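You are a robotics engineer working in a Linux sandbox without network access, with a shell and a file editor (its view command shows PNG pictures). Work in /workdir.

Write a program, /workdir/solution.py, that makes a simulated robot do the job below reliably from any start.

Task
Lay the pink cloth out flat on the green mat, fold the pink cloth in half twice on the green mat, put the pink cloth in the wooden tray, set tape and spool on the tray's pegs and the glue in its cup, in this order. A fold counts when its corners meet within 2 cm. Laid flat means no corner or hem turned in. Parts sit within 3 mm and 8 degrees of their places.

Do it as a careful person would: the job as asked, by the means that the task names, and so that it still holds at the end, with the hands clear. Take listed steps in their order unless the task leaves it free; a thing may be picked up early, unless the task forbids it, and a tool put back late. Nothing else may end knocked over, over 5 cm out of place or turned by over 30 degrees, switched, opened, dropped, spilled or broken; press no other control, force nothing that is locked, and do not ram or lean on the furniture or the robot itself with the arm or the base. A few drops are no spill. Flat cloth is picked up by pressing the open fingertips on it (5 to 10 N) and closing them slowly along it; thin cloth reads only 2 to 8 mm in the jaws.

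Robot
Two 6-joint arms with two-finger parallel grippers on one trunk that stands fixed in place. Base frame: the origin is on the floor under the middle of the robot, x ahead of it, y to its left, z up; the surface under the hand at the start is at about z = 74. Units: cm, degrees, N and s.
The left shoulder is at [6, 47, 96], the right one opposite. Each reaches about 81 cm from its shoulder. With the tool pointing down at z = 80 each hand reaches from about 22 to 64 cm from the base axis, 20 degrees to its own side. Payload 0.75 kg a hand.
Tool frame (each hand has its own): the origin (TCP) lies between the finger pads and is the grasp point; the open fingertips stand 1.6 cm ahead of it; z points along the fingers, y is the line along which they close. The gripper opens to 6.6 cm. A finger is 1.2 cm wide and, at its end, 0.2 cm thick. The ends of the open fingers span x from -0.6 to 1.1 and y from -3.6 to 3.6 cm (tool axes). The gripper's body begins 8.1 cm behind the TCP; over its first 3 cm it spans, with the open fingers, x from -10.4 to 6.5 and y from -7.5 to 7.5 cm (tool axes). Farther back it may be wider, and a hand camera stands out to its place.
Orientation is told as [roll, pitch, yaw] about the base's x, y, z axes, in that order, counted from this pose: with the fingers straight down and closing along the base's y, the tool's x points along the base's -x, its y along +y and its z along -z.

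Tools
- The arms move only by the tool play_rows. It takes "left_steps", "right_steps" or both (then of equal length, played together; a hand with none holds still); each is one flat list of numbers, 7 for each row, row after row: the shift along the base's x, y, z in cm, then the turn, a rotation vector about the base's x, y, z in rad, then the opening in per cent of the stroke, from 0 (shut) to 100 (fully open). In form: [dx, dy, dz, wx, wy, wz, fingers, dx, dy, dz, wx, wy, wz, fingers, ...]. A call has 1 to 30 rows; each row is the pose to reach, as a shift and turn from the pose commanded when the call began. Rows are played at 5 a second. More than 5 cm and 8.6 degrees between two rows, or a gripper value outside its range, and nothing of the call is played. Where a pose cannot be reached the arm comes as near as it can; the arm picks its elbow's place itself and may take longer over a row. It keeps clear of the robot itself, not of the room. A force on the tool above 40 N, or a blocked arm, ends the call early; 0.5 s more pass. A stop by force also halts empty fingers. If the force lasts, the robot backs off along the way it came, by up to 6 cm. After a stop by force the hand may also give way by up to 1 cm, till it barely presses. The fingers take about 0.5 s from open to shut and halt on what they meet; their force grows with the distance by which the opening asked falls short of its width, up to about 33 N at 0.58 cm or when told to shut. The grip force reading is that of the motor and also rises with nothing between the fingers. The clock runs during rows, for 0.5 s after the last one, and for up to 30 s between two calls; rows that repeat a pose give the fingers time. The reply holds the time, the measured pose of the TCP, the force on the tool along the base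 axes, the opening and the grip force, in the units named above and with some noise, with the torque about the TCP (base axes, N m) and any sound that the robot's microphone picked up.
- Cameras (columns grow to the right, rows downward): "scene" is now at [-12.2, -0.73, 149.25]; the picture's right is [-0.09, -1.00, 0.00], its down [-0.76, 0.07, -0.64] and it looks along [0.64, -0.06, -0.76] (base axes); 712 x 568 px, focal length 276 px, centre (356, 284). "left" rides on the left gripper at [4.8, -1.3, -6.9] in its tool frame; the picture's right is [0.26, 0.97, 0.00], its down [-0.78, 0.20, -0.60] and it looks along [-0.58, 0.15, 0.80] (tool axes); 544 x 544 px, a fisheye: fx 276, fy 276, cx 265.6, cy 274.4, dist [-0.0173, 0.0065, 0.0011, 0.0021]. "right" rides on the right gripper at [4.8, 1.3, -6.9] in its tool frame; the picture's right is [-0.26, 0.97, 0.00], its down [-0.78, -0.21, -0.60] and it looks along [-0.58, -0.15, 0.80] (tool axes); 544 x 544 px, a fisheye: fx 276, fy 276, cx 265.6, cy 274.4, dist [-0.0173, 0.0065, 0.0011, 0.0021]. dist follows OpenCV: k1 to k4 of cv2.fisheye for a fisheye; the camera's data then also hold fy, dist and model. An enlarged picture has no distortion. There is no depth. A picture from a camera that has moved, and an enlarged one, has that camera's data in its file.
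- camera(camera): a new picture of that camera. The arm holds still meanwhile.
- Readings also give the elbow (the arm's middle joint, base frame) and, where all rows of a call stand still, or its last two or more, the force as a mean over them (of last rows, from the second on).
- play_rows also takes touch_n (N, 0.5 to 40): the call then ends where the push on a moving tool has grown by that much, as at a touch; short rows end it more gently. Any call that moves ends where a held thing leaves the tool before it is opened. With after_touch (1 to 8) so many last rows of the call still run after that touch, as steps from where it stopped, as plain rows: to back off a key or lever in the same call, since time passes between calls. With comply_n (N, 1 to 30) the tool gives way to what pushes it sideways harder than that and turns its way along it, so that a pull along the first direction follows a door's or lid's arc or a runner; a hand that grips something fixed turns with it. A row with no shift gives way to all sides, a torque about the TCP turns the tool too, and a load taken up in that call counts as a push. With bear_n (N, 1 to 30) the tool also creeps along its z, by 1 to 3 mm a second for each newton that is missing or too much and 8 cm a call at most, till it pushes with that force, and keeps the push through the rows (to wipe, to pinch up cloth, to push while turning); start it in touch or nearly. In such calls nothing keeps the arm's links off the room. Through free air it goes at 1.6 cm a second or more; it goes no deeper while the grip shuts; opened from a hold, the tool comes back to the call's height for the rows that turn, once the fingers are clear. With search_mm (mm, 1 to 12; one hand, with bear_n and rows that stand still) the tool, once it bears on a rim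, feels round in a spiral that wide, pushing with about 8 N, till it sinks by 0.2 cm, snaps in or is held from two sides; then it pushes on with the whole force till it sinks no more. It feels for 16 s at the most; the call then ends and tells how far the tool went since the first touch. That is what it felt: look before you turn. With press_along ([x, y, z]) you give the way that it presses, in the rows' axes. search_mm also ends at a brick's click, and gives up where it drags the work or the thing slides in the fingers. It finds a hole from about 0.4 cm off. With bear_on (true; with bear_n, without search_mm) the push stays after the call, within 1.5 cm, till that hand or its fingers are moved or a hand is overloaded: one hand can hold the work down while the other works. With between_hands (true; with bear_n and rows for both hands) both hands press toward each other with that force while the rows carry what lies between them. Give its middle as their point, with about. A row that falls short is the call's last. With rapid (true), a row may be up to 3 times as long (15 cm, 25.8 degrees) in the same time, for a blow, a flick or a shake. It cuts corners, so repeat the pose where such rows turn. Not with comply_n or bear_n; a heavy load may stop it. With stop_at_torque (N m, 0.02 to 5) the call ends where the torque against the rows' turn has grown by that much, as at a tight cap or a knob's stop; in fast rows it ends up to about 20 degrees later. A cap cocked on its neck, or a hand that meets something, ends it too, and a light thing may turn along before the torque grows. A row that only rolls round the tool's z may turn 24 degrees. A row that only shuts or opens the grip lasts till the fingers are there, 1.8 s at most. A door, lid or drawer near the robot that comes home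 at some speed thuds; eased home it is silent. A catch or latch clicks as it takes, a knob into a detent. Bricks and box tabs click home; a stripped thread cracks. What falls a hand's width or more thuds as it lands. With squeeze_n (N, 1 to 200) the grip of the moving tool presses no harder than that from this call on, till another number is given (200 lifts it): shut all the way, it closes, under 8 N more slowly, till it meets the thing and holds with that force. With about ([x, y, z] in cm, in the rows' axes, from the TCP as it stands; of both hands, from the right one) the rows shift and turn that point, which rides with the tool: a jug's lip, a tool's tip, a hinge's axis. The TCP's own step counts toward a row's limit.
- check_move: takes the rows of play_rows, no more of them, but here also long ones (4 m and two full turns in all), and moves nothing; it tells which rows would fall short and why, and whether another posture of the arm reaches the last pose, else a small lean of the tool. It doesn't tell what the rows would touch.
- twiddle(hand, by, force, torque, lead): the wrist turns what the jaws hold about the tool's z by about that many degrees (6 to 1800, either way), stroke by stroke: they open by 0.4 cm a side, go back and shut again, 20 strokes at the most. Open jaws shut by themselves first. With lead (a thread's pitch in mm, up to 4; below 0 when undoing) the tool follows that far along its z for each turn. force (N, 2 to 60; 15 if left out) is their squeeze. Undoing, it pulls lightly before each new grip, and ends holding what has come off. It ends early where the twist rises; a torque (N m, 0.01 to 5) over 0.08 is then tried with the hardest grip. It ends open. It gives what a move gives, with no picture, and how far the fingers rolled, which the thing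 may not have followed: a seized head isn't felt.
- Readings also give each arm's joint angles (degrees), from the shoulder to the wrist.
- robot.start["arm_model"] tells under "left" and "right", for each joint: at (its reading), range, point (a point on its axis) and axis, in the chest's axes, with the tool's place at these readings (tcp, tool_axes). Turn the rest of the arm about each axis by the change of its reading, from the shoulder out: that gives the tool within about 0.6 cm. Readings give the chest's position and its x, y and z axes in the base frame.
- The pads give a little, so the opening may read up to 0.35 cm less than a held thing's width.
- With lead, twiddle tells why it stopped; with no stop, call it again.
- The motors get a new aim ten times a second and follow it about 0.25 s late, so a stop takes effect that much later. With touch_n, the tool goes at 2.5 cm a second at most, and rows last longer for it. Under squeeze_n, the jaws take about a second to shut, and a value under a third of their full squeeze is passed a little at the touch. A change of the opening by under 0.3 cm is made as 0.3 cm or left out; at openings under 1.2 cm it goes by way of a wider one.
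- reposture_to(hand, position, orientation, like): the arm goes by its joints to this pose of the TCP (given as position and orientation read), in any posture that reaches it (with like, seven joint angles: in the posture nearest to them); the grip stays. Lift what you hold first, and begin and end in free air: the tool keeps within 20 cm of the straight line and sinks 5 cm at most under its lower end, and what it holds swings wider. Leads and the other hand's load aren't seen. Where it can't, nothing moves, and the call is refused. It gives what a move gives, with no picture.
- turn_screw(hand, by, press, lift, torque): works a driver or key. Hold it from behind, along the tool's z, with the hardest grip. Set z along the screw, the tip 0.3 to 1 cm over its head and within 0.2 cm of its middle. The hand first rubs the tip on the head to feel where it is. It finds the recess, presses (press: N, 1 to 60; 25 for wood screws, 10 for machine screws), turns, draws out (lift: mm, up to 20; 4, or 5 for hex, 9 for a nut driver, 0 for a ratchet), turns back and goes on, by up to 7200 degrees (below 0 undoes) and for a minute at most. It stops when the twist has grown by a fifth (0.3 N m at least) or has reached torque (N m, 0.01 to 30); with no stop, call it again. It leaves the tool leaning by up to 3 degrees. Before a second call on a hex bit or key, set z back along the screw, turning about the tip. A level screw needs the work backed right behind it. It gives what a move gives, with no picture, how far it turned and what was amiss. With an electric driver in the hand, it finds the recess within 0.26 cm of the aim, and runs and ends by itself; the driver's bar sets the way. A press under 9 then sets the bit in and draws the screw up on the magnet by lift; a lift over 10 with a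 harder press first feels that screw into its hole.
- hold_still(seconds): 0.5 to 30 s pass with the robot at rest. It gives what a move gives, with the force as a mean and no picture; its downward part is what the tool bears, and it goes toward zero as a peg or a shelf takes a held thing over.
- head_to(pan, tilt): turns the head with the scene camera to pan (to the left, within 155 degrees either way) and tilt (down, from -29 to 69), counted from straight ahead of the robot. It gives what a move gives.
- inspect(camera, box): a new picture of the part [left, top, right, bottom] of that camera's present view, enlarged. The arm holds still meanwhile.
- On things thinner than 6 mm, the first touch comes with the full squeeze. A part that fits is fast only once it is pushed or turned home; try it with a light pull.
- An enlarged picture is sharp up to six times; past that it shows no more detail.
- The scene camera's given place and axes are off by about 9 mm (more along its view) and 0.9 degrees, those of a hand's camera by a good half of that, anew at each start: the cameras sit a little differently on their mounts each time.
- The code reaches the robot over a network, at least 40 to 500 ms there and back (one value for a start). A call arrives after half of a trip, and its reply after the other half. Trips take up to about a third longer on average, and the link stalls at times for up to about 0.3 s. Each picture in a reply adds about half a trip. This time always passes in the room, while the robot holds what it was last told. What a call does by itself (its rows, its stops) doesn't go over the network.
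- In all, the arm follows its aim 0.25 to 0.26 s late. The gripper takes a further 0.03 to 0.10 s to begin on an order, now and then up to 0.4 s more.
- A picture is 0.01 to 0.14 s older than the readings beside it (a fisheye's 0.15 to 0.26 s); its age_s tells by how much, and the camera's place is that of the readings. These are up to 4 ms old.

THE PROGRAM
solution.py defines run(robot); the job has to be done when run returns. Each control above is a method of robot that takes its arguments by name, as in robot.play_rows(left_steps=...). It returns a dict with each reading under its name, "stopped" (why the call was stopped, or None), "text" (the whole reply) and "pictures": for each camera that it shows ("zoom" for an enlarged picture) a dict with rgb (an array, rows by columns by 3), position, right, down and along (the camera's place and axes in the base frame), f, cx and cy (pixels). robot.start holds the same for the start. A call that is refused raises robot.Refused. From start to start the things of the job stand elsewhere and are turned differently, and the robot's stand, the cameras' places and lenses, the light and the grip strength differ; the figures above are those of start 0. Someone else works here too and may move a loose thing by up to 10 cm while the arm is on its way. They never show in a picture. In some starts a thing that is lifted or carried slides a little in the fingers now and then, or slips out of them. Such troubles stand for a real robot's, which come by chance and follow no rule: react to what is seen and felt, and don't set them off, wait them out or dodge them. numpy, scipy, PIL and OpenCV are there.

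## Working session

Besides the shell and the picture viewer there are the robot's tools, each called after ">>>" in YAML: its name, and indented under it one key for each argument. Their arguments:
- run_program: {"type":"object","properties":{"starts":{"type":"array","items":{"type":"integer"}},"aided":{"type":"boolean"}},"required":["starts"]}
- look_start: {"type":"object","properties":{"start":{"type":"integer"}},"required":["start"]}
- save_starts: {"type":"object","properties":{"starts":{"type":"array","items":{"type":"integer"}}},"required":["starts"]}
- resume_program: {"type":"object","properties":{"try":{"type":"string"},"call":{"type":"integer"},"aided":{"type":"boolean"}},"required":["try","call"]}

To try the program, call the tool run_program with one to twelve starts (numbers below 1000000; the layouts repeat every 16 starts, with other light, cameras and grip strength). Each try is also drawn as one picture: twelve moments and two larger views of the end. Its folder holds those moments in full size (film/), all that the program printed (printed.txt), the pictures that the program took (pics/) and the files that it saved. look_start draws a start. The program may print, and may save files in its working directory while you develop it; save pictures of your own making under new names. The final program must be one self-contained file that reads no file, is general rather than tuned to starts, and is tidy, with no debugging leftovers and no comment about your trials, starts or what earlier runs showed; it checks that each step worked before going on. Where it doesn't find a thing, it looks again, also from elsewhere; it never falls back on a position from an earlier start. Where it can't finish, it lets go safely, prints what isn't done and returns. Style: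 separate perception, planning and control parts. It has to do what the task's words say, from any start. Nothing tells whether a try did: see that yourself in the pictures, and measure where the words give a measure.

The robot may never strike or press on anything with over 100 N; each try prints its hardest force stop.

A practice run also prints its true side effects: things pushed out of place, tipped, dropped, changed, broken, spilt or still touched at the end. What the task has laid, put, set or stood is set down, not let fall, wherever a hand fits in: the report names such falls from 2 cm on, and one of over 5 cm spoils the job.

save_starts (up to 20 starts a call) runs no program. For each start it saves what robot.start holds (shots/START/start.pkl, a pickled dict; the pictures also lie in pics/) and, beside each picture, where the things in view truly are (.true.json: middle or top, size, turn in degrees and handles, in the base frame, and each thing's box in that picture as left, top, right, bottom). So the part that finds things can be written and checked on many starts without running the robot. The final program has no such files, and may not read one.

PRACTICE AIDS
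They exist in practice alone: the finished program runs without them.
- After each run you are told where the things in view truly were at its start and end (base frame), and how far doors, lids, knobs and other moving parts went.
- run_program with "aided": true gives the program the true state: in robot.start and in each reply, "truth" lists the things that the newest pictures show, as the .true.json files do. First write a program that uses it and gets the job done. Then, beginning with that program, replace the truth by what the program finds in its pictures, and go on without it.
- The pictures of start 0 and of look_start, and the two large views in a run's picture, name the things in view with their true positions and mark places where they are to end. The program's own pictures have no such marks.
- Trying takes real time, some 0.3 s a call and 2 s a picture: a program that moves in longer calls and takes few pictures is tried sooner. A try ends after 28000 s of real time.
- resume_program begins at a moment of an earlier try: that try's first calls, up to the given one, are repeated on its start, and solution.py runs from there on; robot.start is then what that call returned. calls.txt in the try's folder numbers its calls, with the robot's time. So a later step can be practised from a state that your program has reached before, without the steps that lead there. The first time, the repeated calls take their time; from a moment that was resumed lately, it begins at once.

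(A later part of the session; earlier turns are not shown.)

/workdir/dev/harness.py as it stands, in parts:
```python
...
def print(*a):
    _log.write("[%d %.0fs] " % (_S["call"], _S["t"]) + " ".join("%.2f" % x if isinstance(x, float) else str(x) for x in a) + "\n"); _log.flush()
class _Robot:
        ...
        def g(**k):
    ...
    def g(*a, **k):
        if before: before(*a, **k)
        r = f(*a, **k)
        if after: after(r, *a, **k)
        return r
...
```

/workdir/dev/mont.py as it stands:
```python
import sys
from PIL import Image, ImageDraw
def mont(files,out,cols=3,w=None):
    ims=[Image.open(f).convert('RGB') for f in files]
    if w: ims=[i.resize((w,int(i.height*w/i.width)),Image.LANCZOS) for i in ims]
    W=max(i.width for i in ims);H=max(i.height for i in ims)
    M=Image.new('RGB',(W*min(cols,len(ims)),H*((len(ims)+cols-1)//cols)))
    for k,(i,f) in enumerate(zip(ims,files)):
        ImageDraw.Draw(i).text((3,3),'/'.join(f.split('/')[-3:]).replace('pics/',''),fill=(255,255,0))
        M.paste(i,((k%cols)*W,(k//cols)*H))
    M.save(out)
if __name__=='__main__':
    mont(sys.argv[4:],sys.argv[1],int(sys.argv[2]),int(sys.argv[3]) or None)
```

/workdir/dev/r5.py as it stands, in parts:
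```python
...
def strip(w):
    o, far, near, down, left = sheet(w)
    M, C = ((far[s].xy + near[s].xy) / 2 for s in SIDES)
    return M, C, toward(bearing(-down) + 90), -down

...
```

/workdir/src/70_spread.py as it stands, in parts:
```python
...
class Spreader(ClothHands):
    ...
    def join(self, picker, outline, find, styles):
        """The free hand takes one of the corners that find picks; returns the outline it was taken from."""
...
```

```bash
cd /workdir; cat > dev/brief.py <<'E'
import sys,re
for d in sys.argv[1:]:
    print('==',d)
    out=[]
    for l in open(d+'/log.txt'):
        l=l.strip()
        m=re.match(r'\[(\d+) (\d+)s\]\s+(.*)',l)
        if not m: continue
        c,t,x=m.groups()
        if x.startswith('look'):
            p=x.split(); out.append(f"{p[1][1:4]}:{p[-1]}")
        elif x.startswith('take'):
            out.append('take'+''.join(re.findall(r"\('(.)",x)).upper()+('+' if '-> True' in x else '-')+x[x.rfind('['):].replace(' ',''))
        elif x.startswith(('OPEN','LAY','F_FOLD','S_')): out.append(f"\n  [{c} {t}] "+x.split()[0][:12]+(' '+re.search(r"span [\d.]+",x).group(0) if x.startswith(('LAY_FLAT','LAY_FROM_S')) else ''))
        elif x.startswith('pull'): out.append('pull'+re.search(r'span ([\d.]+)',x).group(1))
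        elif x.startswith('flat?'): out.append('FLAT='+x.split()[3]+x.split()[1][0])
        elif x.startswith('folded?'): g=re.search(r'gap ([\d.]+)',x); out.append('FOLD%s=%s gap %s'%(x.split()[1],x.split()[3],g and g.group(1)))
        elif x.startswith(('STOP','spreading','start','stow','sett','gave')): out.append('<'+x[:70]+'>')
    print(' '.join(out))
E
python3 dev/brief.py runs/049_start{0,1,2,3,4,5}
```

```text
== runs/049_start0
001:0.23 takeL+[0.27,6.61] 
  [22 43] OPEN_FROM_CO 003:0.30 takeR+[0.23,0.34] 
  [32 73] LAY_FROM_SID span 35.5 005:0.38 takeR+[0.23,0.3] 
  [43 101] LAY_FLAT span 24.6 pull24.9 007:0.48 takeR+[4.07,0.19] 
  [56 150] OPEN_FROM_CO 009:0.33 takeL+[0.15,6.0] 
  [66 180] OPEN_FROM_CO 011:0.41 takeR+[0.15,0.19] 
  [75 206] LAY_FROM_SID span 32.3 013:0.64 takeR+[0.15,0.19] 
  [86 234] LAY_FLAT span 28.0 pull28.9 015:0.98 FLAT=1.73F 
  [93 258] LAY_FROM_HEM takeLR+[0.19,0.15] 
  [99 273] LAY_FLAT span 29.2 018:0.97 FLAT=1.21F 
  [105 295] LAY_FROM_HEM takeLR-[0.0,0.15] 021:0.96 FLAT=1.44F 
  [114 315] LAY_FROM_HEM takeLR+[0.19,0.15] 
  [120 329] LAY_FLAT span 28.9 024:0.97 FLAT=1.53F 
  [126 347] LAY_FROM_HEM takeLR-[0.0,0.19] 027:0.96 FLAT=1.55F 
  [136 368] LAY_FROM_HEM takeLR+[0.19,0.15] 
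  [143 384] LAY_FLAT span 28.1 pull28.2 030:0.97 FLAT=1.67F 
  [150 404] LAY_FROM_HEM takeLR+[0.15,0.19] 
  [157 421] LAY_FLAT span 24.4 pull25.1 033:0.96 FLAT=1.77F takeR+[3.95,0.23] 
  [169 458] OPEN_FROM_CO 035:0.43 takeL+[0.19,0.23] 
  [178 485] LAY_FROM_SID span 27.5 037:0.39 takeL+[0.19,0.23] 
  [189 513] LAY_FLAT span 25.4 pull26.0 039:0.93 FLAT=2.15F 
  [196 536] LAY_FROM_HEM takeLR+[0.19,0.19] 
  [204 554] LAY_FLAT span 27.4 pull27.8 042:0.96 FLAT=1.76F 
  [211 578] LAY_FROM_HEM takeLR+[0.19,0.19] 
  [219 595] LAY_FLAT span 26.8 pull27.4 045:0.95 FLAT=1.70F
== runs/049_start1
001:0.23 takeL+[0.34,6.59] 
  [22 32] OPEN_FROM_CO 003:0.27 takeR+[6.03,0.22] 
  [33 64] OPEN_FROM_CO 005:0.37 takeL+[0.29,0.22] 
  [41 87] LAY_FROM_SID span 23.4 007:0.33 takeL+[0.18,0.22] 
  [52 116] LAY_FLAT span 25.3 pull26.1 009:0.94 FLAT=2.46F 
  [59 136] LAY_FROM_HEM takeLR-[0.0,0.2] 012:0.94 FLAT=2.19F 
  [69 155] LAY_FROM_HEM takeLR+[0.18,0.18] 
  [76 170] LAY_FLAT span 28.6 015:0.98 FLAT=1.69F 
  [82 190] LAY_FROM_HEM takeLR+[0.17,0.18] 
  [89 204] LAY_FLAT span 28.6 018:0.98 FLAT=1.43F 
  [95 220] LAY_FROM_HEM takeLR+[0.15,0.18] 
  [101 233] LAY_FLAT span 29.8 021:0.97 FLAT=1.33F 
  [107 250] LAY_FROM_HEM takeLR+[0.2,0.18] 
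  [115 266] LAY_FLAT span 29.0 024:0.97 FLAT=1.29T 
  [121 285] F_FOLD_ONCE 027:0.52 FOLD1=1.29 gap 2.1 <starting over with the cloth: fold 1 does not lie true> 028:0.52 takeR+[5.99,0.22] 
  [147 348] OPEN_FROM_CO 030:0.25 takeL+[0.11,6.02] 
  [157 378] OPEN_FROM_CO 032:0.34 takeR+[0.1,0.25] 
  [166 404] LAY_FROM_SID span 34.2 034:0.38 takeR+[0.1,0.18] 
  [177 432] LAY_FLAT span 29.5 036:0.95 FLAT=1.59F 
  [183 450] LAY_FROM_HEM takeLR+[0.2,0.18] 
  [190 464] LAY_FLAT span 28.7 039:0.97 FLAT=1.71F 
  [196 485] LAY_FROM_HEM takeLR+[0.18,0.2] 
  [204 500] LAY_FLAT span 28.0 pull28.0 042:0.97 FLAT=1.67F 
  [211 519] LAY_FROM_HEM takeLR+[0.17,0.15] 
  [217 532] LAY_FLAT span 27.9 pull29.1 045:0.97 FLAT=0.89T 
  [224 551] F_FOLD_ONCE 048:0.50 FOLD1=1.37 gap 4.4 <starting over with the cloth: fold 1 does not lie true> 049:0.50 takeR+[6.01,0.27]
== runs/049_start2
001:0.26 takeL+[0.43,6.57] 
  [22 37] OPEN_FROM_CO 003:0.20 takeR+[6.02,0.21] 
  [34 70] OPEN_FROM_CO 005:0.39 takeL+[0.21,0.22] 
  [43 96] LAY_FROM_SID span 28.8 007:0.65 takeL+[0.18,0.22] 
  [54 123] LAY_FLAT span 27.1 009:0.89 FLAT=2.80F takeR+[3.98,0.24] 
  [65 158] OPEN_FROM_CO 011:0.41 takeL+[0.2,0.22] 
  [73 183] LAY_FROM_SID span 33.5 013:0.60 takeL+[0.17,0.22] 
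  [84 211] LAY_FLAT span 26.7 015:0.86 FLAT=3.80F 
  [90 230] LAY_FROM_HEM <STOP stopped in row 2 (left hand): the held thing left the tool; the c> takeLR-[0.0,0.17] 018:0.88 FLAT=3.39F 
  [99 250] LAY_FROM_HEM <STOP stopped in row 2 (left hand): the held thing left the tool; the c> takeLR-[0.0,0.2] 021:0.89 FLAT=2.77F 
  [108 271] LAY_FROM_HEM takeLR+[0.18,0.2] 
  [116 287] LAY_FLAT span 23.0 pull23.0 024:0.95 FLAT=2.35F 
  [123 307] LAY_FROM_HEM takeLR+[0.15,0.15] 
  [129 321] LAY_FLAT span 29.5 027:0.96 FLAT=1.86F 
  [135 338] LAY_FROM_HEM takeLR+[0.22,0.21] 
  [143 354] LAY_FLAT span 25.0 pull25.5 030:0.96 FLAT=1.57F 
  [150 374] LAY_FROM_HEM takeLR+[0.18,0.17] 
  [157 388] LAY_FLAT span 29.6 033:0.97 FLAT=1.66F takeR+[3.98,0.24] 
  [169 422] OPEN_FROM_CO 035:0.42 takeL+[0.25,0.24] 
  [177 447] LAY_FROM_SID span 36.5 037:0.46 takeL+[0.34,0.24] 
  [188 474] LAY_FLAT span 27.4 039:0.94 FLAT=1.75F takeR+[3.99,0.24] 
  [199 509] OPEN_FROM_CO 041:0.38 takeL+[0.27,0.22] 
  [207 535] LAY_FROM_SID span 24.1 043:0.42 takeL+[0.18,0.22] 
  [218 565] LAY_FLAT span 25.7 045:0.88 FLAT=2.89F takeR+[3.98,0.22]
== runs/049_start3
001:0.19 takeL+[0.18,6.56] 
  [22 43] OPEN_FROM_CO 003:0.32 takeR-[6.02,0.0] 005:0.34 takeR+[6.02,0.36] 
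  [42 106] OPEN_FROM_CO 007:0.27 takeL+[0.22,6.04] 
  [54 144] OPEN_FROM_CO 009:0.41 takeR+[0.22,0.22] 
  [63 171] LAY_FROM_SID span 25.6 011:0.77 012:0.80 FLAT=6.24F 
  [70 190] LAY_FROM_HEM takeLR+[0.18,0.16] 
  [76 203] LAY_FLAT span 30.7 015:0.97 FLAT=1.17F 
  [82 221] LAY_FROM_HEM takeLR+[0.16,0.18] 
  [90 237] LAY_FLAT span 27.9 pull28.2 018:0.98 FLAT=1.56F 
  [97 257] LAY_FROM_HEM takeLR+[0.18,0.18] 
  [105 274] LAY_FLAT span 28.4 pull28.9 021:0.98 FLAT=1.54F 
  [112 294] LAY_FROM_HEM takeLR+[0.18,0.16] 
  [119 310] LAY_FLAT span 29.0 024:0.95 FLAT=1.78F takeR+[3.98,0.22] 
  [131 345] OPEN_FROM_CO 026:0.33 takeL+[0.28,0.22] 
  [140 371] LAY_FROM_SID span 34.5 028:0.32 takeL+[0.16,0.22] 
  [151 398] LAY_FLAT span 23.2 pull23.9 030:0.95 FLAT=2.02F 
  [158 421] LAY_FROM_HEM takeLR+[0.16,0.16] 
  [165 436] LAY_FLAT span 28.8 033:0.96 FLAT=1.90F 
  [171 454] LAY_FROM_HEM takeLR-[0.0,0.16] 036:0.94 FLAT=2.62F 
  [181 476] LAY_FROM_HEM takeLR-[0.0,0.16] 039:0.93 FLAT=2.67F 
  [192 498] LAY_FROM_HEM takeLR+[0.16,0.16] 
  [199 514] LAY_FLAT span 25.6 pull26.8 042:0.93 FLAT=2.12F 
  [206 534] LAY_FROM_HEM takeLR+[0.18,0.18] 
  [213 550] LAY_FLAT span 29.5 045:0.95 FLAT=2.30F 
  [219 571] LAY_FROM_HEM takeLR+[0.18,0.98] 
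  [226 586] LAY_FLAT span 29.0 048:0.96 FLAT=2.14F takeR+[3.98,0.22]
== runs/049_start4
001:0.27 takeL+[0.25,6.59] 
  [22 32] OPEN_FROM_CO 003:0.39 takeR+[6.05,0.14] 
  [33 63] OPEN_FROM_CO 005:0.34 takeL+[0.29,0.14] 
  [42 86] LAY_FROM_SID span 34.5 
  [42 86] LAY_FLAT span 34.5 007:0.44 takeR+[3.96,0.22] 
  [53 116] OPEN_FROM_CO 009:0.42 takeL+[1.15,0.22] 
  [61 140] LAY_FROM_SID span 22.7 011:0.64 012:0.71 FLAT=8.87F 
  [68 158] LAY_FROM_HEM takeLR+[0.18,0.25] 
  [75 172] LAY_FLAT span 26.9 pull26.9 015:0.90 FLAT=2.22F 
  [82 194] LAY_FROM_HEM takeLR+[0.18,0.18] 
  [90 209] LAY_FLAT span 30.3 018:0.98 FLAT=1.30F 
  [96 225] LAY_FROM_HEM takeLR+[0.18,0.18] 
  [103 238] LAY_FLAT span 28.9 021:0.98 FLAT=1.71F 
  [109 255] LAY_FROM_HEM takeLR+[0.14,0.14] 
  [117 271] LAY_FLAT span 29.4 024:0.97 FLAT=1.06T 
  [123 291] F_FOLD_ONCE 027:0.51 FOLD1=0.95 gap 2.7 
  [142 337] F_FOLD_AGAIN 029:0.46 030:0.29 FOLD2=4.78 gap 20.1 <starting over with the cloth: fold 2 does not lie true> 031:0.29 takeR-[5.98,6.59] 033:0.29 takeR+[5.98,0.32] 
  [181 430] OPEN_FROM_CO 035:0.32 takeL+[0.18,0.32] 
  [191 458] LAY_FROM_SID span 31.3 037:0.59 takeL+[0.18,0.32] 
  [202 484] LAY_FLAT span 26.6 039:0.83 FLAT=5.25F 
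  [208 503] LAY_FROM_HEM takeLR+[0.18,0.18] 
  [215 518] LAY_FLAT span 25.2 pull27.1 pull29.2 042:0.83 FLAT=4.96F 
  [223 544] LAY_FROM_HEM takeLR+[0.18,0.18] 
  [231 559] LAY_FLAT span 30.0 045:0.97 FLAT=1.88F 
  [237 575] LAY_FROM_HEM takeLR+[0.14,0.18] 
  [244 588] LAY_FLAT span 29.4 048:0.99 FLAT=1.02T 
  [250 605] F_FOLD_ONCE 051:0.49 FOLD1=0.84 gap 4.1 
  [269 656] F_FOLD_AGAIN 053:0.44 054:0.20 FOLD2=2.40 gap 12.7 <starting over with the cloth: fold 2 does not lie true> 055:0.20 takeR+[6.01,0.5]
== runs/049_start5
001:0.27 takeL+[0.38,6.59] 
  [22 37] OPEN_FROM_CO 003:0.32 takeR+[5.98,0.16] 
  [33 69] OPEN_FROM_CO 005:0.35 takeL+[0.93,0.16] 
  [42 95] LAY_FROM_SID span 30.9 007:0.83 008:0.87 FLAT=3.19F 
  [49 113] LAY_FROM_HEM takeLR+[0.16,0.16] 
  [56 128] LAY_FLAT span 30.6 011:0.98 FLAT=0.70T 
  [62 145] F_FOLD_ONCE 014:0.50 FOLD1=1.26 gap 2.5 <starting over with the cloth: fold 1 does not lie true> 015:0.50 takeR+[6.02,0.26] 
  [90 221] OPEN_FROM_CO 017:0.37 takeL+[0.19,5.98] 
  [100 253] OPEN_FROM_CO 019:0.33 takeR+[6.05,0.16] 
  [112 285] OPEN_FROM_CO 021:0.41 takeL+[0.22,0.16] 
  [123 319] LAY_FROM_SID span 36.2 023:0.47 takeL+[0.16,0.16] 
  [135 355] LAY_FLAT span 25.3 pull26.4 025:0.78 FLAT=5.72F 
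  [142 377] LAY_FROM_HEM takeLR+[0.22,0.19] 
  [149 394] LAY_FLAT span 28.7 028:0.81 FLAT=5.37F 
  [155 416] LAY_FROM_HEM takeLR+[0.19,0.19] 
  [163 432] LAY_FLAT span 29.2 031:0.98 FLAT=0.71T 
  [169 450] F_FOLD_ONCE 034:0.51 FOLD1=0.61 gap 4.6 
  [188 503] F_FOLD_AGAIN 036:0.43 037:0.25 FOLD2=0.40 gap 4.7 
  [214 576] S_SCOOP 
  [221 593] S_DRAW_INTO 039:0.26 FOLD2=0.37 gap 3.3 <STOP stopped in row 5 (right hand): the force on the tool changed by a> <STOP stopped in row 3 (right hand): it sank and bears again, or is hel> <STOP stopped in row 6 (right hand): the force on the tool changed by a> <STOP stopped in row 3 (right hand): it sank and bears again, or is hel>
```

```bash
cd /workdir; python3 dev/brief.py runs/049_start{6,7,8,9,10,11}
```

```text
== runs/049_start6
001:0.23 takeL+[0.24,6.6] 
  [22 41] OPEN_FROM_CO 003:0.33 takeR+[5.97,0.16] 
  [34 75] OPEN_FROM_CO 005:0.40 takeL+[0.2,0.16] 
  [42 99] LAY_FROM_SID span 35.3 007:0.57 takeL+[0.15,0.16] 
  [53 127] LAY_FLAT span 28.4 pull29.6 009:0.73 FLAT=9.19F 
  [60 149] LAY_FROM_HEM takeLR+[0.16,0.2] 
  [68 166] LAY_FLAT span 30.5 012:0.98 FLAT=1.10F 
  [74 186] LAY_FROM_HEM takeLR+[0.16,0.16] 
  [81 201] LAY_FLAT span 28.8 015:0.98 FLAT=1.29F 
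  [87 218] LAY_FROM_HEM takeLR+[0.2,0.15] 
  [95 236] LAY_FLAT span 29.2 018:0.97 FLAT=1.34F 
  [101 257] LAY_FROM_HEM takeLR+[0.18,0.21] 
  [108 272] LAY_FLAT span 28.7 021:0.98 FLAT=1.12T 
  [114 289] F_FOLD_ONCE 024:0.48 FOLD1=1.12 gap 3.9 <starting over with the cloth: fold 1 does not lie true> 025:0.48 takeL+[0.21,6.03] 
  [139 355] OPEN_FROM_CO 027:0.37 takeR+[5.98,0.16] 
  [149 385] OPEN_FROM_CO 029:0.49 takeL+[0.2,0.16] 
  [158 412] LAY_FROM_SID span 26.8 031:0.51 takeL+[0.16,0.16] 
  [169 443] LAY_FLAT span 29.6 033:0.96 FLAT=1.35F 
  [175 460] LAY_FROM_HEM takeLR+[0.21,0.15] 
  [182 477] LAY_FLAT span 28.7 036:0.97 FLAT=1.37F 
  [188 498] LAY_FROM_HEM takeLR+[0.2,0.23] 
  [196 515] LAY_FLAT span 29.2 039:0.96 FLAT=1.25F 
  [202 535] LAY_FROM_HEM takeLR+[0.2,0.16] 
  [210 552] LAY_FLAT span 27.2 pull27.4 042:0.97 FLAT=1.51F 
  [217 576] LAY_FROM_HEM takeLR+[0.23,0.16] 
  [223 589] LAY_FLAT span 28.5 pull28.9 045:0.97 FLAT=2.21F takeR+[4.02,0.23]
== runs/049_start7
001:0.20 takeL+[0.31,6.6] 
  [22 41] OPEN_FROM_CO 003:0.30 takeR+[5.95,0.21] 
  [34 76] OPEN_FROM_CO 005:0.42 takeL+[0.18,0.21] 
  [43 101] LAY_FROM_SID span 30.0 007:0.89 008:0.94 FLAT=2.22F 
  [50 119] LAY_FROM_HEM takeLR+[0.16,0.21] 
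  [57 133] LAY_FLAT span 30.3 011:0.98 FLAT=0.65T 
  [63 151] F_FOLD_ONCE 014:0.50 FOLD1=1.06 gap 2.4 <starting over with the cloth: fold 1 does not lie true> 015:0.50 takeR+[6.03,0.21] 
  [92 228] OPEN_FROM_CO 017:0.36 takeL+[0.18,6.06] 
  [103 259] OPEN_FROM_CO 019:0.42 takeR+[0.18,0.18] 
  [111 283] LAY_FROM_SID span 27.9 021:0.65 takeR-[0.18,0.0] 023:0.67 takeR+[0.18,0.18] 
  [130 338] LAY_FLAT span 24.7 pull25.4 025:0.85 FLAT=3.20F 
  [137 360] LAY_FROM_HEM takeLR+[0.18,0.18] 
  [144 375] LAY_FLAT span 26.1 pull27.6 pull27.9 028:0.97 FLAT=1.92F 
  [152 397] LAY_FROM_HEM takeLR+[0.18,0.16] 
  [159 412] LAY_FLAT span 30.2 031:0.98 FLAT=1.00T 
  [165 429] F_FOLD_ONCE 034:0.52 FOLD1=0.33 gap 3.0 
  [184 482] F_FOLD_AGAIN 036:0.43 037:0.27 FOLD2=2.46 gap 4.1 <starting over with the cloth: fold 2 does not lie true> 038:0.27 takeR+[6.03,0.21] 
  [221 578] OPEN_FROM_CO 040:0.26 takeL+[0.16,6.03]
== runs/049_start8
001:0.24 takeL+[0.31,6.6] 
  [22 35] OPEN_FROM_CO 003:0.32 takeR+[5.98,0.15] 
  [33 67] OPEN_FROM_CO 005:0.41 takeL+[0.28,0.15] 
  [41 90] LAY_FROM_SID span 27.7 007:0.35 takeL+[0.22,0.15] 
  [52 116] LAY_FLAT span 33.6 009:0.56 takeR+[4.03,0.22] 
  [63 147] OPEN_FROM_CO 011:0.28 takeL+[0.25,0.22] 
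  [72 171] LAY_FROM_SID span 25.5 013:0.33 takeL+[0.81,0.22] 
  [83 202] LAY_FLAT span 32.6 015:0.50 <STOP stopped in row 14 (right hand): the force on the tool passed its > takeR+[3.97,0.22] 
  [94 230] OPEN_FROM_CO 017:0.27 takeL+[0.22,0.22] 
  [103 256] LAY_FROM_SID span 25.6 019:0.33 takeL+[0.25,0.22] 
  [114 281] LAY_FLAT span 32.9 021:0.47 takeR+[4.03,0.22] 
  [125 311] OPEN_FROM_CO 023:0.29 takeL+[0.22,5.98] 
  [135 342] OPEN_FROM_CO 025:0.34 takeR+[0.22,0.22] 
  [143 366] LAY_FROM_SID span 23.7 027:0.37 takeR+[0.22,0.19] 
  [153 390] LAY_FLAT span 21.5 pull22.1 029:0.76 FLAT=5.62F 
  [160 412] LAY_FROM_HEM takeLR+[0.19,0.15] 
  [168 428] LAY_FLAT span 28.8 032:0.95 FLAT=1.07F 
  [174 449] LAY_FROM_HEM takeLR+[0.19,0.15] 
  [181 463] LAY_FLAT span 29.7 035:0.97 FLAT=1.22F 
  [187 480] LAY_FROM_HEM takeLR+[0.19,0.15] 
  [193 493] LAY_FLAT span 30.0 038:0.97 FLAT=1.79F 
  [199 510] LAY_FROM_HEM takeLR+[0.15,0.19] 
  [206 524] LAY_FLAT span 28.5 pull28.9 041:0.96 FLAT=1.45F takeL+[0.19,3.97] 
  [218 560] OPEN_FROM_CO 043:0.35 takeR+[0.19,0.22] 
  [226 584] LAY_FROM_SID span 22.3 045:0.67 takeR+[0.19,0.19] 
  [236 609] LAY_FLAT span 27.3 047:0.91 FLAT=3.86F
== runs/049_start9
001:0.26 takeL+[0.31,6.6] 
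  [22 34] OPEN_FROM_CO 003:0.31 takeR+[5.95,0.22] 
  [33 67] OPEN_FROM_CO 005:0.38 takeL+[0.25,0.19] 
  [41 91] LAY_FROM_SID span 28.4 007:0.36 takeL+[0.19,0.19] 
  [52 120] LAY_FLAT span 27.9 pull29.0 009:0.94 FLAT=1.40F 
  [59 141] LAY_FROM_HEM takeLR-[0.0,0.19] 012:0.95 FLAT=1.07T 
  [69 161] F_FOLD_ONCE 015:0.52 FOLD1=0.56 gap 2.3 
  [84 203] F_FOLD_AGAIN 017:0.44 018:0.33 FOLD2=7.91 gap 20.3 <starting over with the cloth: fold 2 does not lie true> 019:0.33 takeR+[5.95,0.25] 
  [118 287] OPEN_FROM_CO 021:0.31 takeL+[0.19,6.01] 
  [128 319] OPEN_FROM_CO 023:0.42 takeR+[0.19,0.22] 
  [136 344] LAY_FROM_SID span 37.0 025:0.54 takeR+[0.19,0.22] 
  [147 371] LAY_FLAT span 29.8 027:0.97 FLAT=1.03F 
  [153 390] LAY_FROM_HEM takeLR-[6.57,6.6] 030:0.97 FLAT=1.05T 
  [159 402] F_FOLD_ONCE 033:0.49 FOLD1=0.88 gap 9.0 
  [174 445] F_FOLD_AGAIN 035:0.46 036:0.28 FOLD2=3.35 gap 7.5 <starting over with the cloth: fold 2 does not lie true> 037:0.28 takeR+[5.98,0.31] 
  [209 534] OPEN_FROM_CO 039:0.30 takeL+[0.19,6.01] 
  [219 564] OPEN_FROM_CO 041:0.56 takeR+[0.19,0.19] 
  [228 589] LAY_FROM_SID span 26.2 043:0.66 takeR-[0.19,6.6] 045:0.67 takeR-[0.19,6.6] 047:0.67 takeR+[0.19,0.15] 
  [248 634] LAY_FLAT span 32.1 049:0.71 FLAT=13.43F
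== runs/049_start10
001:0.28 takeL+[0.42,6.59] 
  [22 37] OPEN_FROM_CO 003:0.33 takeR+[6.05,0.18] 
  [34 71] OPEN_FROM_CO 005:0.30 takeL+[0.22,0.18] 
  [44 105] LAY_FROM_SID span 32.2 007:0.46 takeL+[0.22,0.18] 
  [56 140] LAY_FLAT span 28.6 009:0.86 FLAT=5.04F 
  [62 160] LAY_FROM_HEM <STOP stopped in row 2 (left hand): the held thing left the tool; the c> takeLR-[0.06,0.26] 012:0.87 FLAT=4.53F 
  [72 183] LAY_FROM_HEM takeLR+[0.18,0.19] 
  [80 199] LAY_FLAT span 27.1 pull27.4 015:0.97 FLAT=1.55F 
  [87 218] LAY_FROM_HEM takeLR+[0.18,0.16] 
  [94 233] LAY_FLAT span 25.2 pull25.6 018:0.97 FLAT=1.85F takeR+[3.97,0.22] 
  [106 269] OPEN_FROM_CO 020:0.36 takeL+[0.18,0.22] 
  [115 295] LAY_FROM_SID span 29.5 022:0.72 takeL+[0.21,0.22] 
  [126 323] LAY_FLAT span 27.1 024:0.92 FLAT=2.62F 
  [132 342] LAY_FROM_HEM takeLR+[0.19,0.18] 
  [140 359] LAY_FLAT span 25.4 pull26.6 pull27.4 027:0.95 FLAT=1.49F 
  [148 386] LAY_FROM_HEM takeLR+[0.19,0.21] 
  [155 401] LAY_FLAT span 28.0 pull28.9 030:0.96 FLAT=1.88F 
  [162 425] LAY_FROM_HEM takeLR+[0.16,0.27] 
  [169 439] LAY_FLAT span 28.9 033:0.97 FLAT=2.05F 
  [175 456] LAY_FROM_HEM takeLR+[0.19,0.21] 
  [182 472] LAY_FLAT span 27.0 pull27.2 036:0.96 FLAT=2.06F takeL+[0.18,4.02] 
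  [194 510] OPEN_FROM_CO 038:0.45 takeR+[0.18,0.22] 
  [203 535] LAY_FROM_SID span 36.2 040:0.47 takeR+[0.18,0.19] 
  [214 562] LAY_FLAT span 22.5 pull23.6 042:0.92 FLAT=3.79F 
  [221 584] LAY_FROM_HEM takeLR+[0.27,0.18] 
  [229 601] LAY_FLAT span 28.6 045:0.95 FLAT=1.85F
== runs/049_start11
001:0.25 takeL+[0.72,6.59] 
  [22 44] OPEN_FROM_CO 003:0.20 takeR+[6.01,0.22] 
  [33 80] OPEN_FROM_CO 005:0.31 takeL+[0.32,0.22] 
  [44 116] LAY_FROM_SID span 33.5 007:0.42 takeL+[0.22,0.22] 
  [56 154] LAY_FLAT span 25.6 pull27.2 pull28.2 009:0.49 takeR+[4.03,0.18] 
  [69 203] OPEN_FROM_CO 011:0.30 takeL+[0.18,6.01] 
  [79 237] OPEN_FROM_CO 013:0.32 takeR+[6.01,1.22] 
  [89 268] OPEN_FROM_CO 015:0.35 takeL-[6.59,1.15] 017:0.35 takeL+[0.25,1.15] 
  [103 308] LAY_FROM_SID span 25.9 
  [103 308] LAY_FLAT span 25.9 pull27.4 pull28.8 019:0.57 
  [111 334] LAY_FROM_HEM takeLR-[6.59,6.55] 022:0.57 
  [117 345] LAY_FROM_HEM takeLR-[6.59,6.55] 025:0.57 
  [123 355] LAY_FROM_HEM takeLR-[6.59,6.55] 028:0.57 takeR+[6.01,0.22] 
  [134 379] OPEN_FROM_CO 030:0.32 takeL+[0.14,5.98] 
  [145 415] OPEN_FROM_CO 032:0.36 takeR+[0.14,0.22] 
  [153 442] LAY_FROM_SID span 32.2 034:0.63 takeR+[0.14,0.18] 
  [164 470] LAY_FLAT span 24.0 pull25.8 pull26.1 036:0.83 FLAT=4.74F 
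  [172 497] LAY_FROM_HEM <STOP stopped in row 2 (left hand): the held thing left the tool; the c> takeLR-[0.07,0.22] 039:0.81 FLAT=5.52F 
  [182 521] LAY_FROM_HEM takeLR+[0.25,0.22] 
  [189 538] LAY_FLAT span 26.3 pull26.6 042:0.81 FLAT=6.40F 
  [196 562] LAY_FROM_HEM takeLR-[6.59,6.59] 045:0.81 FLAT=6.42F 
  [202 573] LAY_FROM_HEM takeLR+[0.14,0.22] 
  [210 591] LAY_FLAT span 30.0 048:0.98 FLAT=0.87T 
  [216 608] F_FOLD_ONCE 051:0.98 054:0.98 057:0.98 <starting over with the cloth: the crease could not be picked up> 058:0.98 FLAT=0.86T 
  [238 648] F_FOLD_ONCE 061:0.98 064:0.98 067:0.98 <starting over with the cloth: the crease could not be picked up> 068:0.98 FLAT=0.80T 
  [260 687] F_FOLD_ONCE 071:0.50 FOLD1=0.64 gap 3.8 
  [277 738] F_FOLD_AGAIN 073:0.45 074:0.28 FOLD2=2.10 gap 2.9 <starting over with the cloth: fold 2 does not lie true> 075:0.28 takeR+[6.05,0.36]
```

```bash
cd /workdir; grep -h "flat? True\|folded?" runs/049_start{1,4,5,6,7,9,11}/log.txt | cut -c1-330
```

```text
[121 285s]   flat? True flaw 1.29 cover 0.975 sides [34.8  34.47 34.71 34.91] diag [49.64 48.56] dents [0.1  0.91 0.43 0.08] cham [0.95 1.8  1.33 0.94] ext 20.8 TRUE open 0.97 sides [33.9 32.6 33.5 34.2] z [0. 0. 0. 0.]
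[138 331s]   folded? 1 flaw 1.29 cover 0.510 sides [17.28 36.29 17.5  35.38] diag [40.   39.66] dents [0.01 0.43 0.05 0.19] cham [0.58 1.25 1.57 0.16] ext 18.9 TRUE gap 2.1 rel [[0.1, -35.5, 0.0], [0.0, -1.7, 0.0], [1.2, -0.2, 0.3], [1.1, -33.9, 0.9]]
[224 551s]   flat? True flaw 0.89 cover 0.977 sides [33.85 34.61 35.55 34.94] diag [49.83 48.4 ] dents [0.29 0.15 0.48 0.24] cham [0.95 1.23 0.59 1.17] ext 21.3 TRUE open 0.97 sides [34.3 33.8 33.3 32.8] z [0.  1.6 0.3 2.2]
[243 602s]   folded? 1 flaw 1.37 cover 0.516 sides [17.71 36.37 17.39 34.97] diag [39.68 39.81] dents [0.03 0.32 0.06 0.12] cham [0.22 1.37 0.47 0.26] ext 19.0 TRUE gap 4.4 rel [[1.4, -0.3, 0.1], [0.7, -2.2, 2.1], [-0.7, -36.1, 0.3], [1.9, -32.6, -0.1]]
[123 291s]   flat? True flaw 1.06 cover 0.968 sides [33.81 35.2  34.57 34.88] diag [49.63 48.28] dents [0.25 0.34 0.12 0.54] cham [1.45 1.33 1.49 0.22] ext 20.4 TRUE open 0.97 sides [33.6 33.4 34.1 34.8] z [0. 0. 0. 0.]
[142 337s]   folded? 1 flaw 0.95 cover 0.531 sides [18.28 35.59 18.45 35.32] diag [39.88 39.97] dents [0.14 0.33 0.07 0.13] cham [0.47 1.15 0.52 0.11] ext 18.8 TRUE gap 2.7 rel [[0.6, -0.6, 0.0], [2.8, -0.0, 1.4], [1.5, -34.6, 0.0], [1.1, -35.5, 0.0]]
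[166 397s]   folded? 2 flaw 4.78 cover 0.305 sides [22.28 16.9  19.64 20.44] diag [27.56 28.39] dents [0.83 1.09 1.31 0.22] cham [1.95 0.85 2.41 2.4 ] ext 13.6 TRUE gap 20.1 rel [[0.9, 0.6, 0.0], [10.7, 3.1, 2.4], [6.8, -16.5, 0.0], [5.2, -15.4, 0.0]]
[250 605s]   flat? True flaw 1.02 cover 0.987 sides [35.22 34.98 34.65 35.19] diag [49.1  49.92] dents [0.42 0.25 0.42 0.36] cham [1.42 0.63 1.13 0.4 ] ext 20.0 TRUE open 0.99 sides [34.5 34.1 34.3 34.5] z [0. 0. 0. 0.]
[269 656s]   folded? 1 flaw 0.84 cover 0.497 sides [16.91 35.84 17.56 34.79] diag [39.49 39.1 ] dents [0.17 0.16 0.04 0.32] cham [ 0.02  0.98  1.26 -0.23] ext 18.2 TRUE gap 4.1 rel [[0.4, -0.6, 0.0], [2.7, -3.7, 1.3], [1.8, -35.9, 0.0], [-1.1, -35.1, 0.0]]
[296 719s]   folded? 2 flaw 2.40 cover 0.215 sides [19.25 15.43 18.81 13.17] diag [21.14 26.15] dents [0.19 0.59 0.6  0.5 ] cham [1.08 0.97 0.57 0.61] ext 13.1 TRUE gap 12.7 rel [[0.4, -2.2, 0.0], [3.1, -3.2, 0.3], [6.2, -12.1, 0.0], [3.6, -14.5, 0.9]]
[62 145s]   flat? True flaw 0.70 cover 0.975 sides [34.53 34.92 34.68 34.69] diag [48.75 49.41] dents [0.41 0.25 0.   0.22] cham [0.21 0.54 0.98 0.41] ext 20.0 TRUE open 0.98 sides [35.4 34.  35.1 35.1] z [0.  0.4 1.  0. ]
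[81 199s]   folded? 1 flaw 1.26 cover 0.494 sides [17.78 36.25 17.33 35.44] diag [40.35 39.46] dents [0.19 1.89 0.04 0.39] cham [ 0.89  1.59  0.48 -0.09] ext 19.0 TRUE gap 2.5 rel [[1.8, 0.3, 0.5], [-0.4, -34.0, 0.5], [-0.5, -36.5, 0.2], [1.5, -1.4, 0.0]]
[169 450s]   flat? True flaw 0.71 cover 0.975 sides [34.36 34.44 34.49 34.76] diag [48.22 49.38] dents [0.14 0.07 0.18 0.37] cham [0.96 0.34 0.08 0.68] ext 20.2 TRUE open 0.98 sides [33.  35.1 34.3 32.7] z [2.2 0.  0.6 0.8]
[188 503s]   folded? 1 flaw 0.61 cover 0.490 sides [17.01 35.37 17.28 34.88] diag [39.3  38.87] dents [0.18 0.17 0.12 0.1 ] cham [0.18 0.44 1.1  0.11] ext 20.1 TRUE gap 4.6 rel [[1.3, -34.7, 0.0], [3.5, -3.1, 0.0], [0.3, 0.2, 0.1], [1.7, -35.2, 1.2]]
[213 576s]   folded? 2 flaw 0.40 cover 0.241 sides [17.21 17.16 16.95 17.1 ] diag [24.23 24.15] dents [0.11 0.1  0.13 0.18] cham [-0.11  0.63  0.56  0.01] ext 14.2 TRUE gap 4.7 rel [[-0.3, -1.4, 0.0], [2.1, -3.5, 0.1], [0.2, -0.0, 0.7], [-0.6, -4.6, 0.0]]
[231 611s]   folded? 2 flaw 0.37 cover 0.249 sides [17.14 17.67 17.32 17.87] diag [24.3  25.19] dents [0.15 0.08 0.16 0.13] cham [0.25 0.55 0.61 0.27] ext 10.0 TRUE gap 3.3 rel [[0.1, -0.7, 0.5], [2.8, -2.6, 0.5], [0.2, -1.0, 1.4], [0.4, -0.3, 0.3]]
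[114 289s]   flat? True flaw 1.12 cover 0.983 sides [34.46 34.92 35.06 34.73] diag [49.32 49.09] dents [0.68 0.66 0.13 0.14] cham [1.57 0.89 0.38 1.52] ext 21.3 TRUE open 0.98 sides [34.1 34.4 34.1 32.4] z [0.  0.  0.  0.6]
[129 332s]   folded? 1 flaw 1.12 cover 0.478 sides [16.28 36.12 16.61 35.28] diag [39.35 39.26] dents [0.23 0.53 0.12 0.66] cham [0.17 0.82 0.68 0.37] ext 20.6 TRUE gap 3.9 rel [[1.4, -35.9, 0.0], [0.2, -3.4, 0.0], [-0.2, -0.5, 0.2], [3.1, -32.4, 0.0]]
[63 151s]   flat? True flaw 0.65 cover 0.983 sides [34.34 34.81 35.03 34.73] diag [48.45 49.76] dents [0.19 0.2  0.16 0.44] cham [0.17 0.2  0.9  0.54] ext 21.1 TRUE open 0.98 sides [35.3 34.4 34.1 35.1] z [0.  0.2 0.  0.3]
[82 204s]   folded? 1 flaw 1.06 cover 0.499 sides [17.18 36.06 17.48 35.12] diag [39.24 39.92] dents [0.22 0.43 0.   0.13] cham [0.07 1.53 0.66 0.12] ext 21.7 TRUE gap 2.4 rel [[2.1, 0.3, 0.1], [0.2, -0.9, 1.0], [-0.0, -35.9, 0.2], [0.3, -34.2, 0.1]]
[165 429s]   flat? True flaw 1.00 cover 0.983 sides [35.13 34.45 34.49 35.03] diag [49.12 49.24] dents [0.06 0.23 0.18 0.15] cham [ 0.3   1.15 -0.13  1.39] ext 21.6 TRUE open 0.98 sides [35.1 34.  33.5 33.6] z [0.  0.  0.2 0. ]
[184 482s]   folded? 1 flaw 0.33 cover 0.500 sides [17.29 35.33 17.27 35.19] diag [39.32 39.22] dents [0.05 0.11 0.07 0.07] cham [0.33 0.35 0.24 0.21] ext 20.6 TRUE gap 3.0 rel [[0.2, -35.3, 0.1], [0.3, -0.7, 0.1], [0.2, 0.3, 0.0], [2.3, -33.1, 0.1]]
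[210 552s]   folded? 2 flaw 2.46 cover 0.262 sides [19.96 18.   16.54 17.72] diag [25.38 25.58] dents [0.88 0.29 0.09 0.07] cham [0.52 2.14 0.59 0.38] ext 17.4 TRUE gap 4.1 rel [[-0.9, -1.7, 0.0], [0.7, -2.4, 1.0], [2.0, -0.4, 1.2], [3.1, -2.3, 0.5]]
[69 161s]   flat? True flaw 1.07 cover 0.947 sides [34.36 33.81 33.76 34.96] diag [49.19 47.58] dents [0.23 0.43 0.43 1.12] cham [0.7  0.7  1.05 0.89] ext 21.4 TRUE open 0.95 sides [34.6 32.6 32.8 33.1] z [1.  0.8 1.2 1.4]
[84 203s]   folded? 1 flaw 0.56 cover 0.487 sides [17.32 35.31 16.49 35.3 ] diag [38.93 39.35] dents [0.07 0.4  0.03 0.09] cham [0.34 0.55 0.46 0.08] ext 18.6 TRUE gap 2.3 rel [[0.2, -0.1, 0.0], [1.8, -33.0, 0.9], [0.6, -34.9, 1.5], [0.4, -0.8, 0.9]]
[109 266s]   folded? 2 flaw 7.91 cover 0.334 sides [25.41 14.66 18.64 24.33] diag [33.76 23.49] dents [1.43 0.18 0.12 1.83] cham [3.87 0.21 0.49 0.57] ext 14.8 TRUE gap 20.3 rel [[20.8, 5.1, 0.0], [18.0, -5.3, -0.1], [0.8, 2.0, 0.0], [0.8, 1.9, 0.8]]
[159 402s]   flat? True flaw 1.05 cover 0.959 sides [34.1  33.91 34.82 34.84] diag [47.85 49.47] dents [0.23 1.02 0.18 0.18] cham [0.25 0.12 1.46 0.99] ext 20.6 TRUE open 0.97 sides [33.6 33.6 34.1 34. ] z [1.3 0.  0.  0. ]
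[174 445s]   folded? 1 flaw 0.88 cover 0.495 sides [17.13 34.64 18.13 34.38] diag [37.63 39.83] dents [0.3  0.21 0.11 0.3 ] cham [0.23 0.3  0.91 0.25] ext 17.9 TRUE gap 9.0 rel [[0.3, 0.2, 0.0], [0.3, -33.6, 0.3], [0.3, -34.4, 0.6], [8.6, -3.2, 0.0]]
[199 512s]   folded? 2 flaw 3.35 cover 0.275 sides [20.85 17.34 18.43 17.44] diag [25.96 26.45] dents [0.74 0.16 0.12 0.24] cham [0.85 1.16 0.03 0.48] ext 13.5 TRUE gap 7.5 rel [[-0.3, -0.9, 0.0], [2.0, -7.6, -0.1], [3.3, -1.2, 0.0], [5.3, -0.9, 0.0]]
[216 608s]   flat? True flaw 0.87 cover 0.974 sides [33.87 34.45 35.04 34.79] diag [49.23 48.45] dents [0.32 0.28 0.59 0.24] cham [ 0.63 -0.15  0.19  0.62] ext 20.6 TRUE open 0.98 sides [34.9 35.2 33.8 33.7] z [0.5 0.  0.4 1.8]
[238 648s]   flat? True flaw 0.86 cover 0.974 sides [33.88 34.43 35.03 34.83] diag [49.22 48.47] dents [0.31 0.28 0.6  0.25] cham [ 0.63 -0.16  0.19  0.63] ext 20.6 TRUE open 0.98 sides [34.9 35.2 33.8 33.7] z [0.5 0.  0.4 1.8]
[260 687s]   flat? True flaw 0.80 cover 0.974 sides [33.96 34.53 35.02 34.81] diag [49.31 48.49] dents [0.31 0.3  0.61 0.24] cham [ 0.64 -0.11  0.19  0.62] ext 20.6 TRUE open 0.98 sides [34.9 35.2 33.8 33.7] z [0.5 0.  0.4 1.8]
[277 738s]   folded? 1 flaw 0.64 cover 0.500 sides [17.49 35.64 17.23 35.14] diag [39.85 38.98] dents [0.1  0.18 0.11 0.32] cham [0.38 0.54 0.52 0.1 ] ext 18.6 TRUE gap 3.8 rel [[-0.8, -35.6, 0.6], [1.6, -32.7, 0.0], [0.1, -0.0, 0.0], [-0.4, -0.4, 0.1]]
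[300 810s]   folded? 2 flaw 2.10 cover 0.269 sides [19.6  18.81 16.77 17.88] diag [26.06 25.51] dents [0.44 0.11 0.12 0.1 ] cham [ 0.62  2.04 -0.02 -0.07] ext 14.6 TRUE gap 2.9 rel [[-0.7, -1.8, 0.0], [1.8, -2.4, 1.4], [1.8, -1.1, 0.4], [0.6, -2.0, 1.7]]
```

```bash
cd /workdir; python3 dev/mont.py /tmp/m.png 4 400 runs/049_start7/d011* runs/049_start7/d014* runs/049_start5/d011* runs/049_start5/d014* runs/049_start5/d031* runs/049_start5/d034*  runs/049_start7/d031* runs/049_start7/d034* runs/049_start4/d048* runs/049_start4/d051* runs/049_start9/d030* runs/049_start9/d033*
```

```text
(no output)
```

View /tmp/m.png

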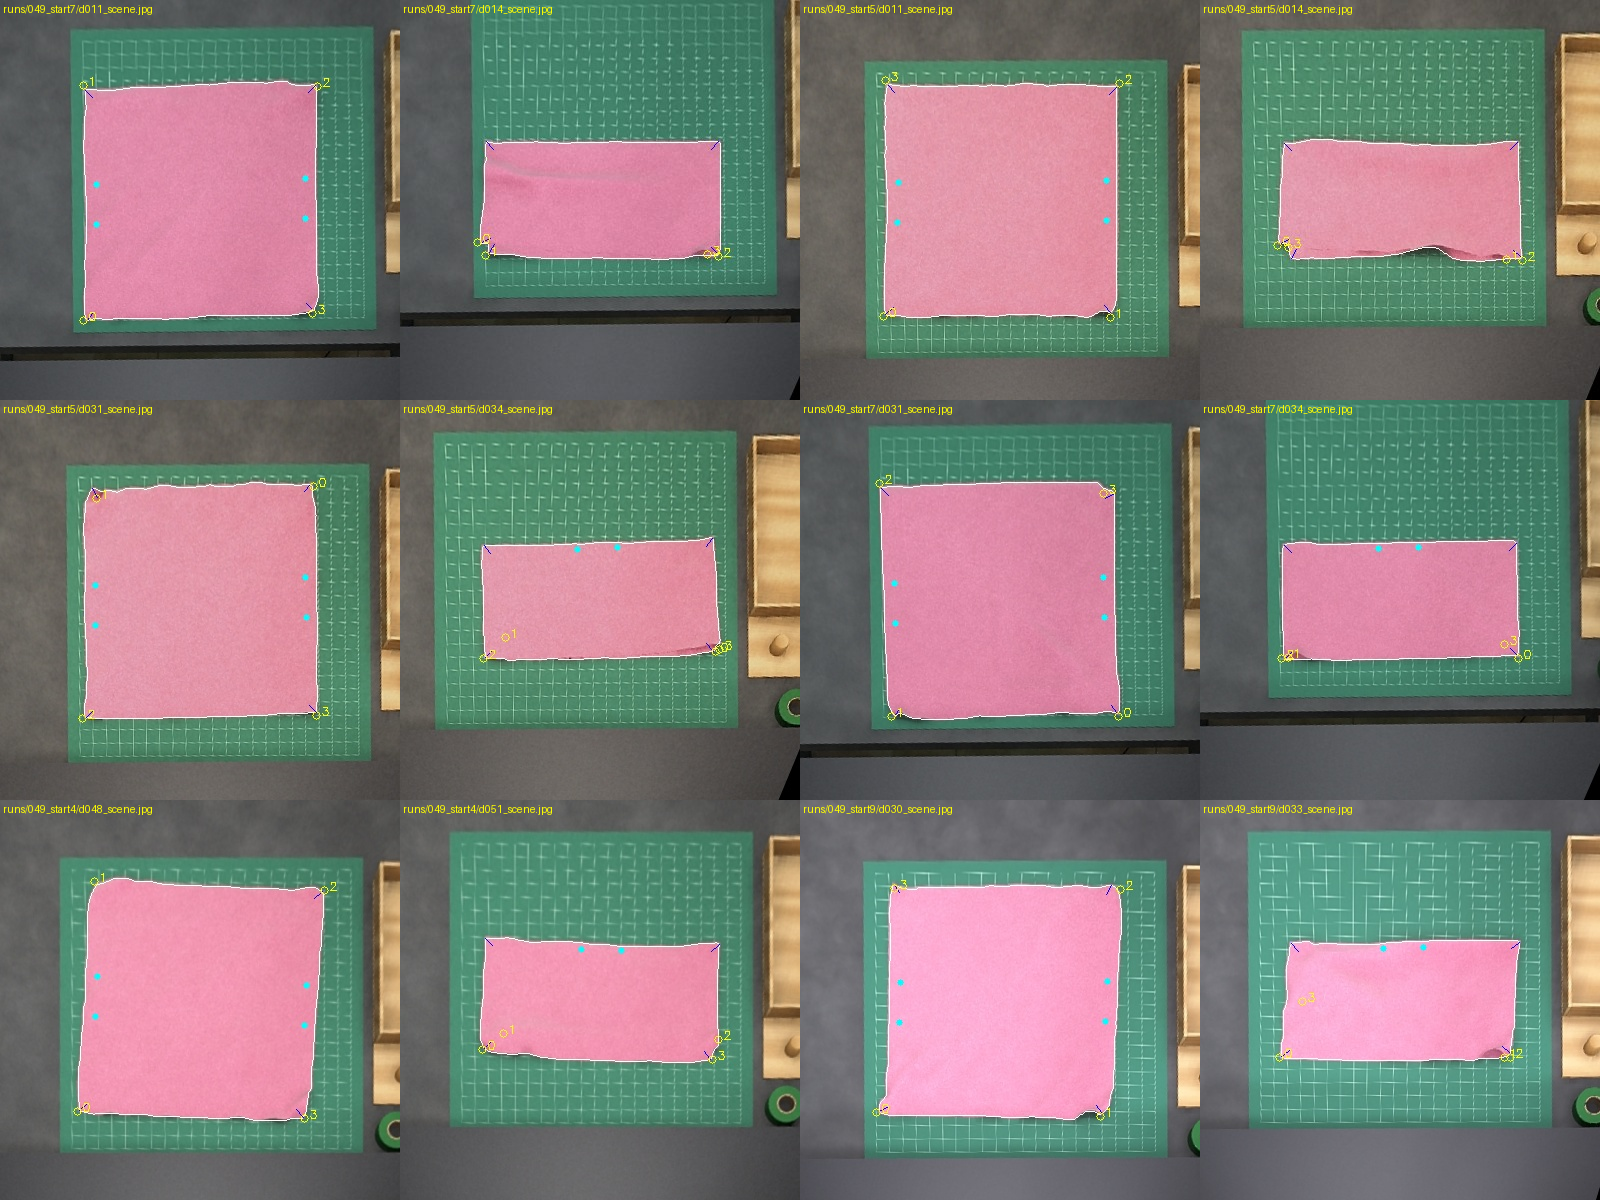

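```bash
cd /workdir; ls runs/049_start3/pics | head -60 | tr '\n' ' '; ls runs/049_start3/ | tr '\n' ' ' | cut -c1-900
```

```text
000_left.json 000_left.png 000_right.json 000_right.png 000_scene.json 000_scene.png 002_scene.json 002_scene.png 003_zoom.json 003_zoom.png 005_left.json 005_left.png 006_right.json 006_right.png 009_left.json 009_left.png 010_right.json 010_right.png 013_left.json 013_left.png 014_right.json 014_right.png 016_left.json 016_left.png 017_right.json 017_right.png 020_zoom.json 020_zoom.png 022_left.json 022_left.png 033_zoom.json 033_zoom.png 038_right.json 038_right.png 047_zoom.json 047_zoom.png 050_right.json 050_right.png 060_zoom.json 060_zoom.png 066_left.json 066_left.png 077_zoom.json 077_zoom.png 080_right.json 080_right.png 089_zoom.json 089_zoom.png 092_zoom.json 092_zoom.png 095_left.json 095_left.png 096_right.json 096_right.png 107_zoom.json 107_zoom.png 109_left.json 109_left.png 110_right.json 110_right.png calls.txt d001_scene.jpg d002_hand.jpg d003_scene.jpg d004_hand.jpg d005_scene.jpg d006_hand.jpg d007_scene.jpg d008_hand.jpg d009_scene.jpg d010_hand.jpg d011_scene.jpg d012_scene.jpg d013_hand.jpg d014_hand.jpg d015_scene.jpg d016_hand.jpg d017_hand.jpg d018_scene.jpg d019_hand.jpg d020_hand.jpg d021_scene.jpg d022_hand.jpg d023_hand.jpg d024_scene.jpg d025_hand.jpg d026_scene.jpg d027_hand.jpg d028_scene.jpg d029_hand.jpg d030_scene.jpg d031_hand.jpg d032_hand.jpg d033_scene.jpg d034_hand.jpg d035_hand.jpg d036_scene.jpg d037_hand.jpg d038_hand.jpg d039_scene.jpg d040_hand.jpg d041_hand.jpg d042_scene.jpg d043_hand.jpg d044_hand.jpg d045_scene.jpg d046_hand.jpg d047_hand.jpg d048_scene.jpg d049_hand.jpg film film.png log.txt pics printed.txt solution.py state.pkl 
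```

```bash
cd /workdir; python3 dev/mont.py /tmp/m.png 5 330 runs/049_start3/d0{11,12,13,14,15,16,17,18,19,20,21,22,23,24}*; grep "flat?" runs/049_start3/log.txt | head -5 | cut -c1-250
```

```text
[70 190s]   flat? False flaw 6.24 cover 0.830 sides [31.86 35.13 26.89 32.87] diag [47.12 42.42] dents [1.28 0.65 0.49 2.4 ] cham [-0.2   0.54  0.77  2.5 ] ext 28.5 TRUE open 0.8 sides [30.7 34.6 29.6 23.9] z [0.3 0.2 0.  0. ]
[82 221s]   flat? False flaw 1.17 cover 0.975 sides [34.83 34.54 34.54 34.21] diag [49.72 47.93] dents [0.07 0.57 0.06 0.3 ] cham [0.07 1.64 0.75 0.53] ext 23.0 TRUE open 0.97 sides [33.7 33.  34.8 33.9] z [1.8 0.3 0.9 0. ]
[97 257s]   flat? False flaw 1.56 cover 0.989 sides [34.74 34.93 35.02 35.15] diag [49.88 48.99] dents [0.17 0.53 1.6  0.32] cham [0.6  1.45 0.81 2.18] ext 21.3 TRUE open 0.98 sides [34.6 33.4 34.  33.5] z [0.  0.7 0.8 0. ]
[112 294s]   flat? False flaw 1.54 cover 0.986 sides [34.7  34.91 35.22 34.91] diag [49.89 48.92] dents [0.11 0.51 0.22 1.01] cham [1.2  1.45 0.85 2.15] ext 20.4 TRUE open 0.98 sides [33.7 33.5 33.9 32.9] z [0.  0.7 0.5 0. ]
[125 327s]   flat? False flaw 1.78 cover 0.959 sides [34.95 34.29 33.88 34.59] diag [49.56 47.79] dents [0.77 0.53 0.12 0.89] cham [1.75 1.44 0.53 2.5 ] ext 19.7 TRUE open 0.95 sides [34.  33.4 32.5 31.6] z [0.  0.7 0.4 0. ]
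```

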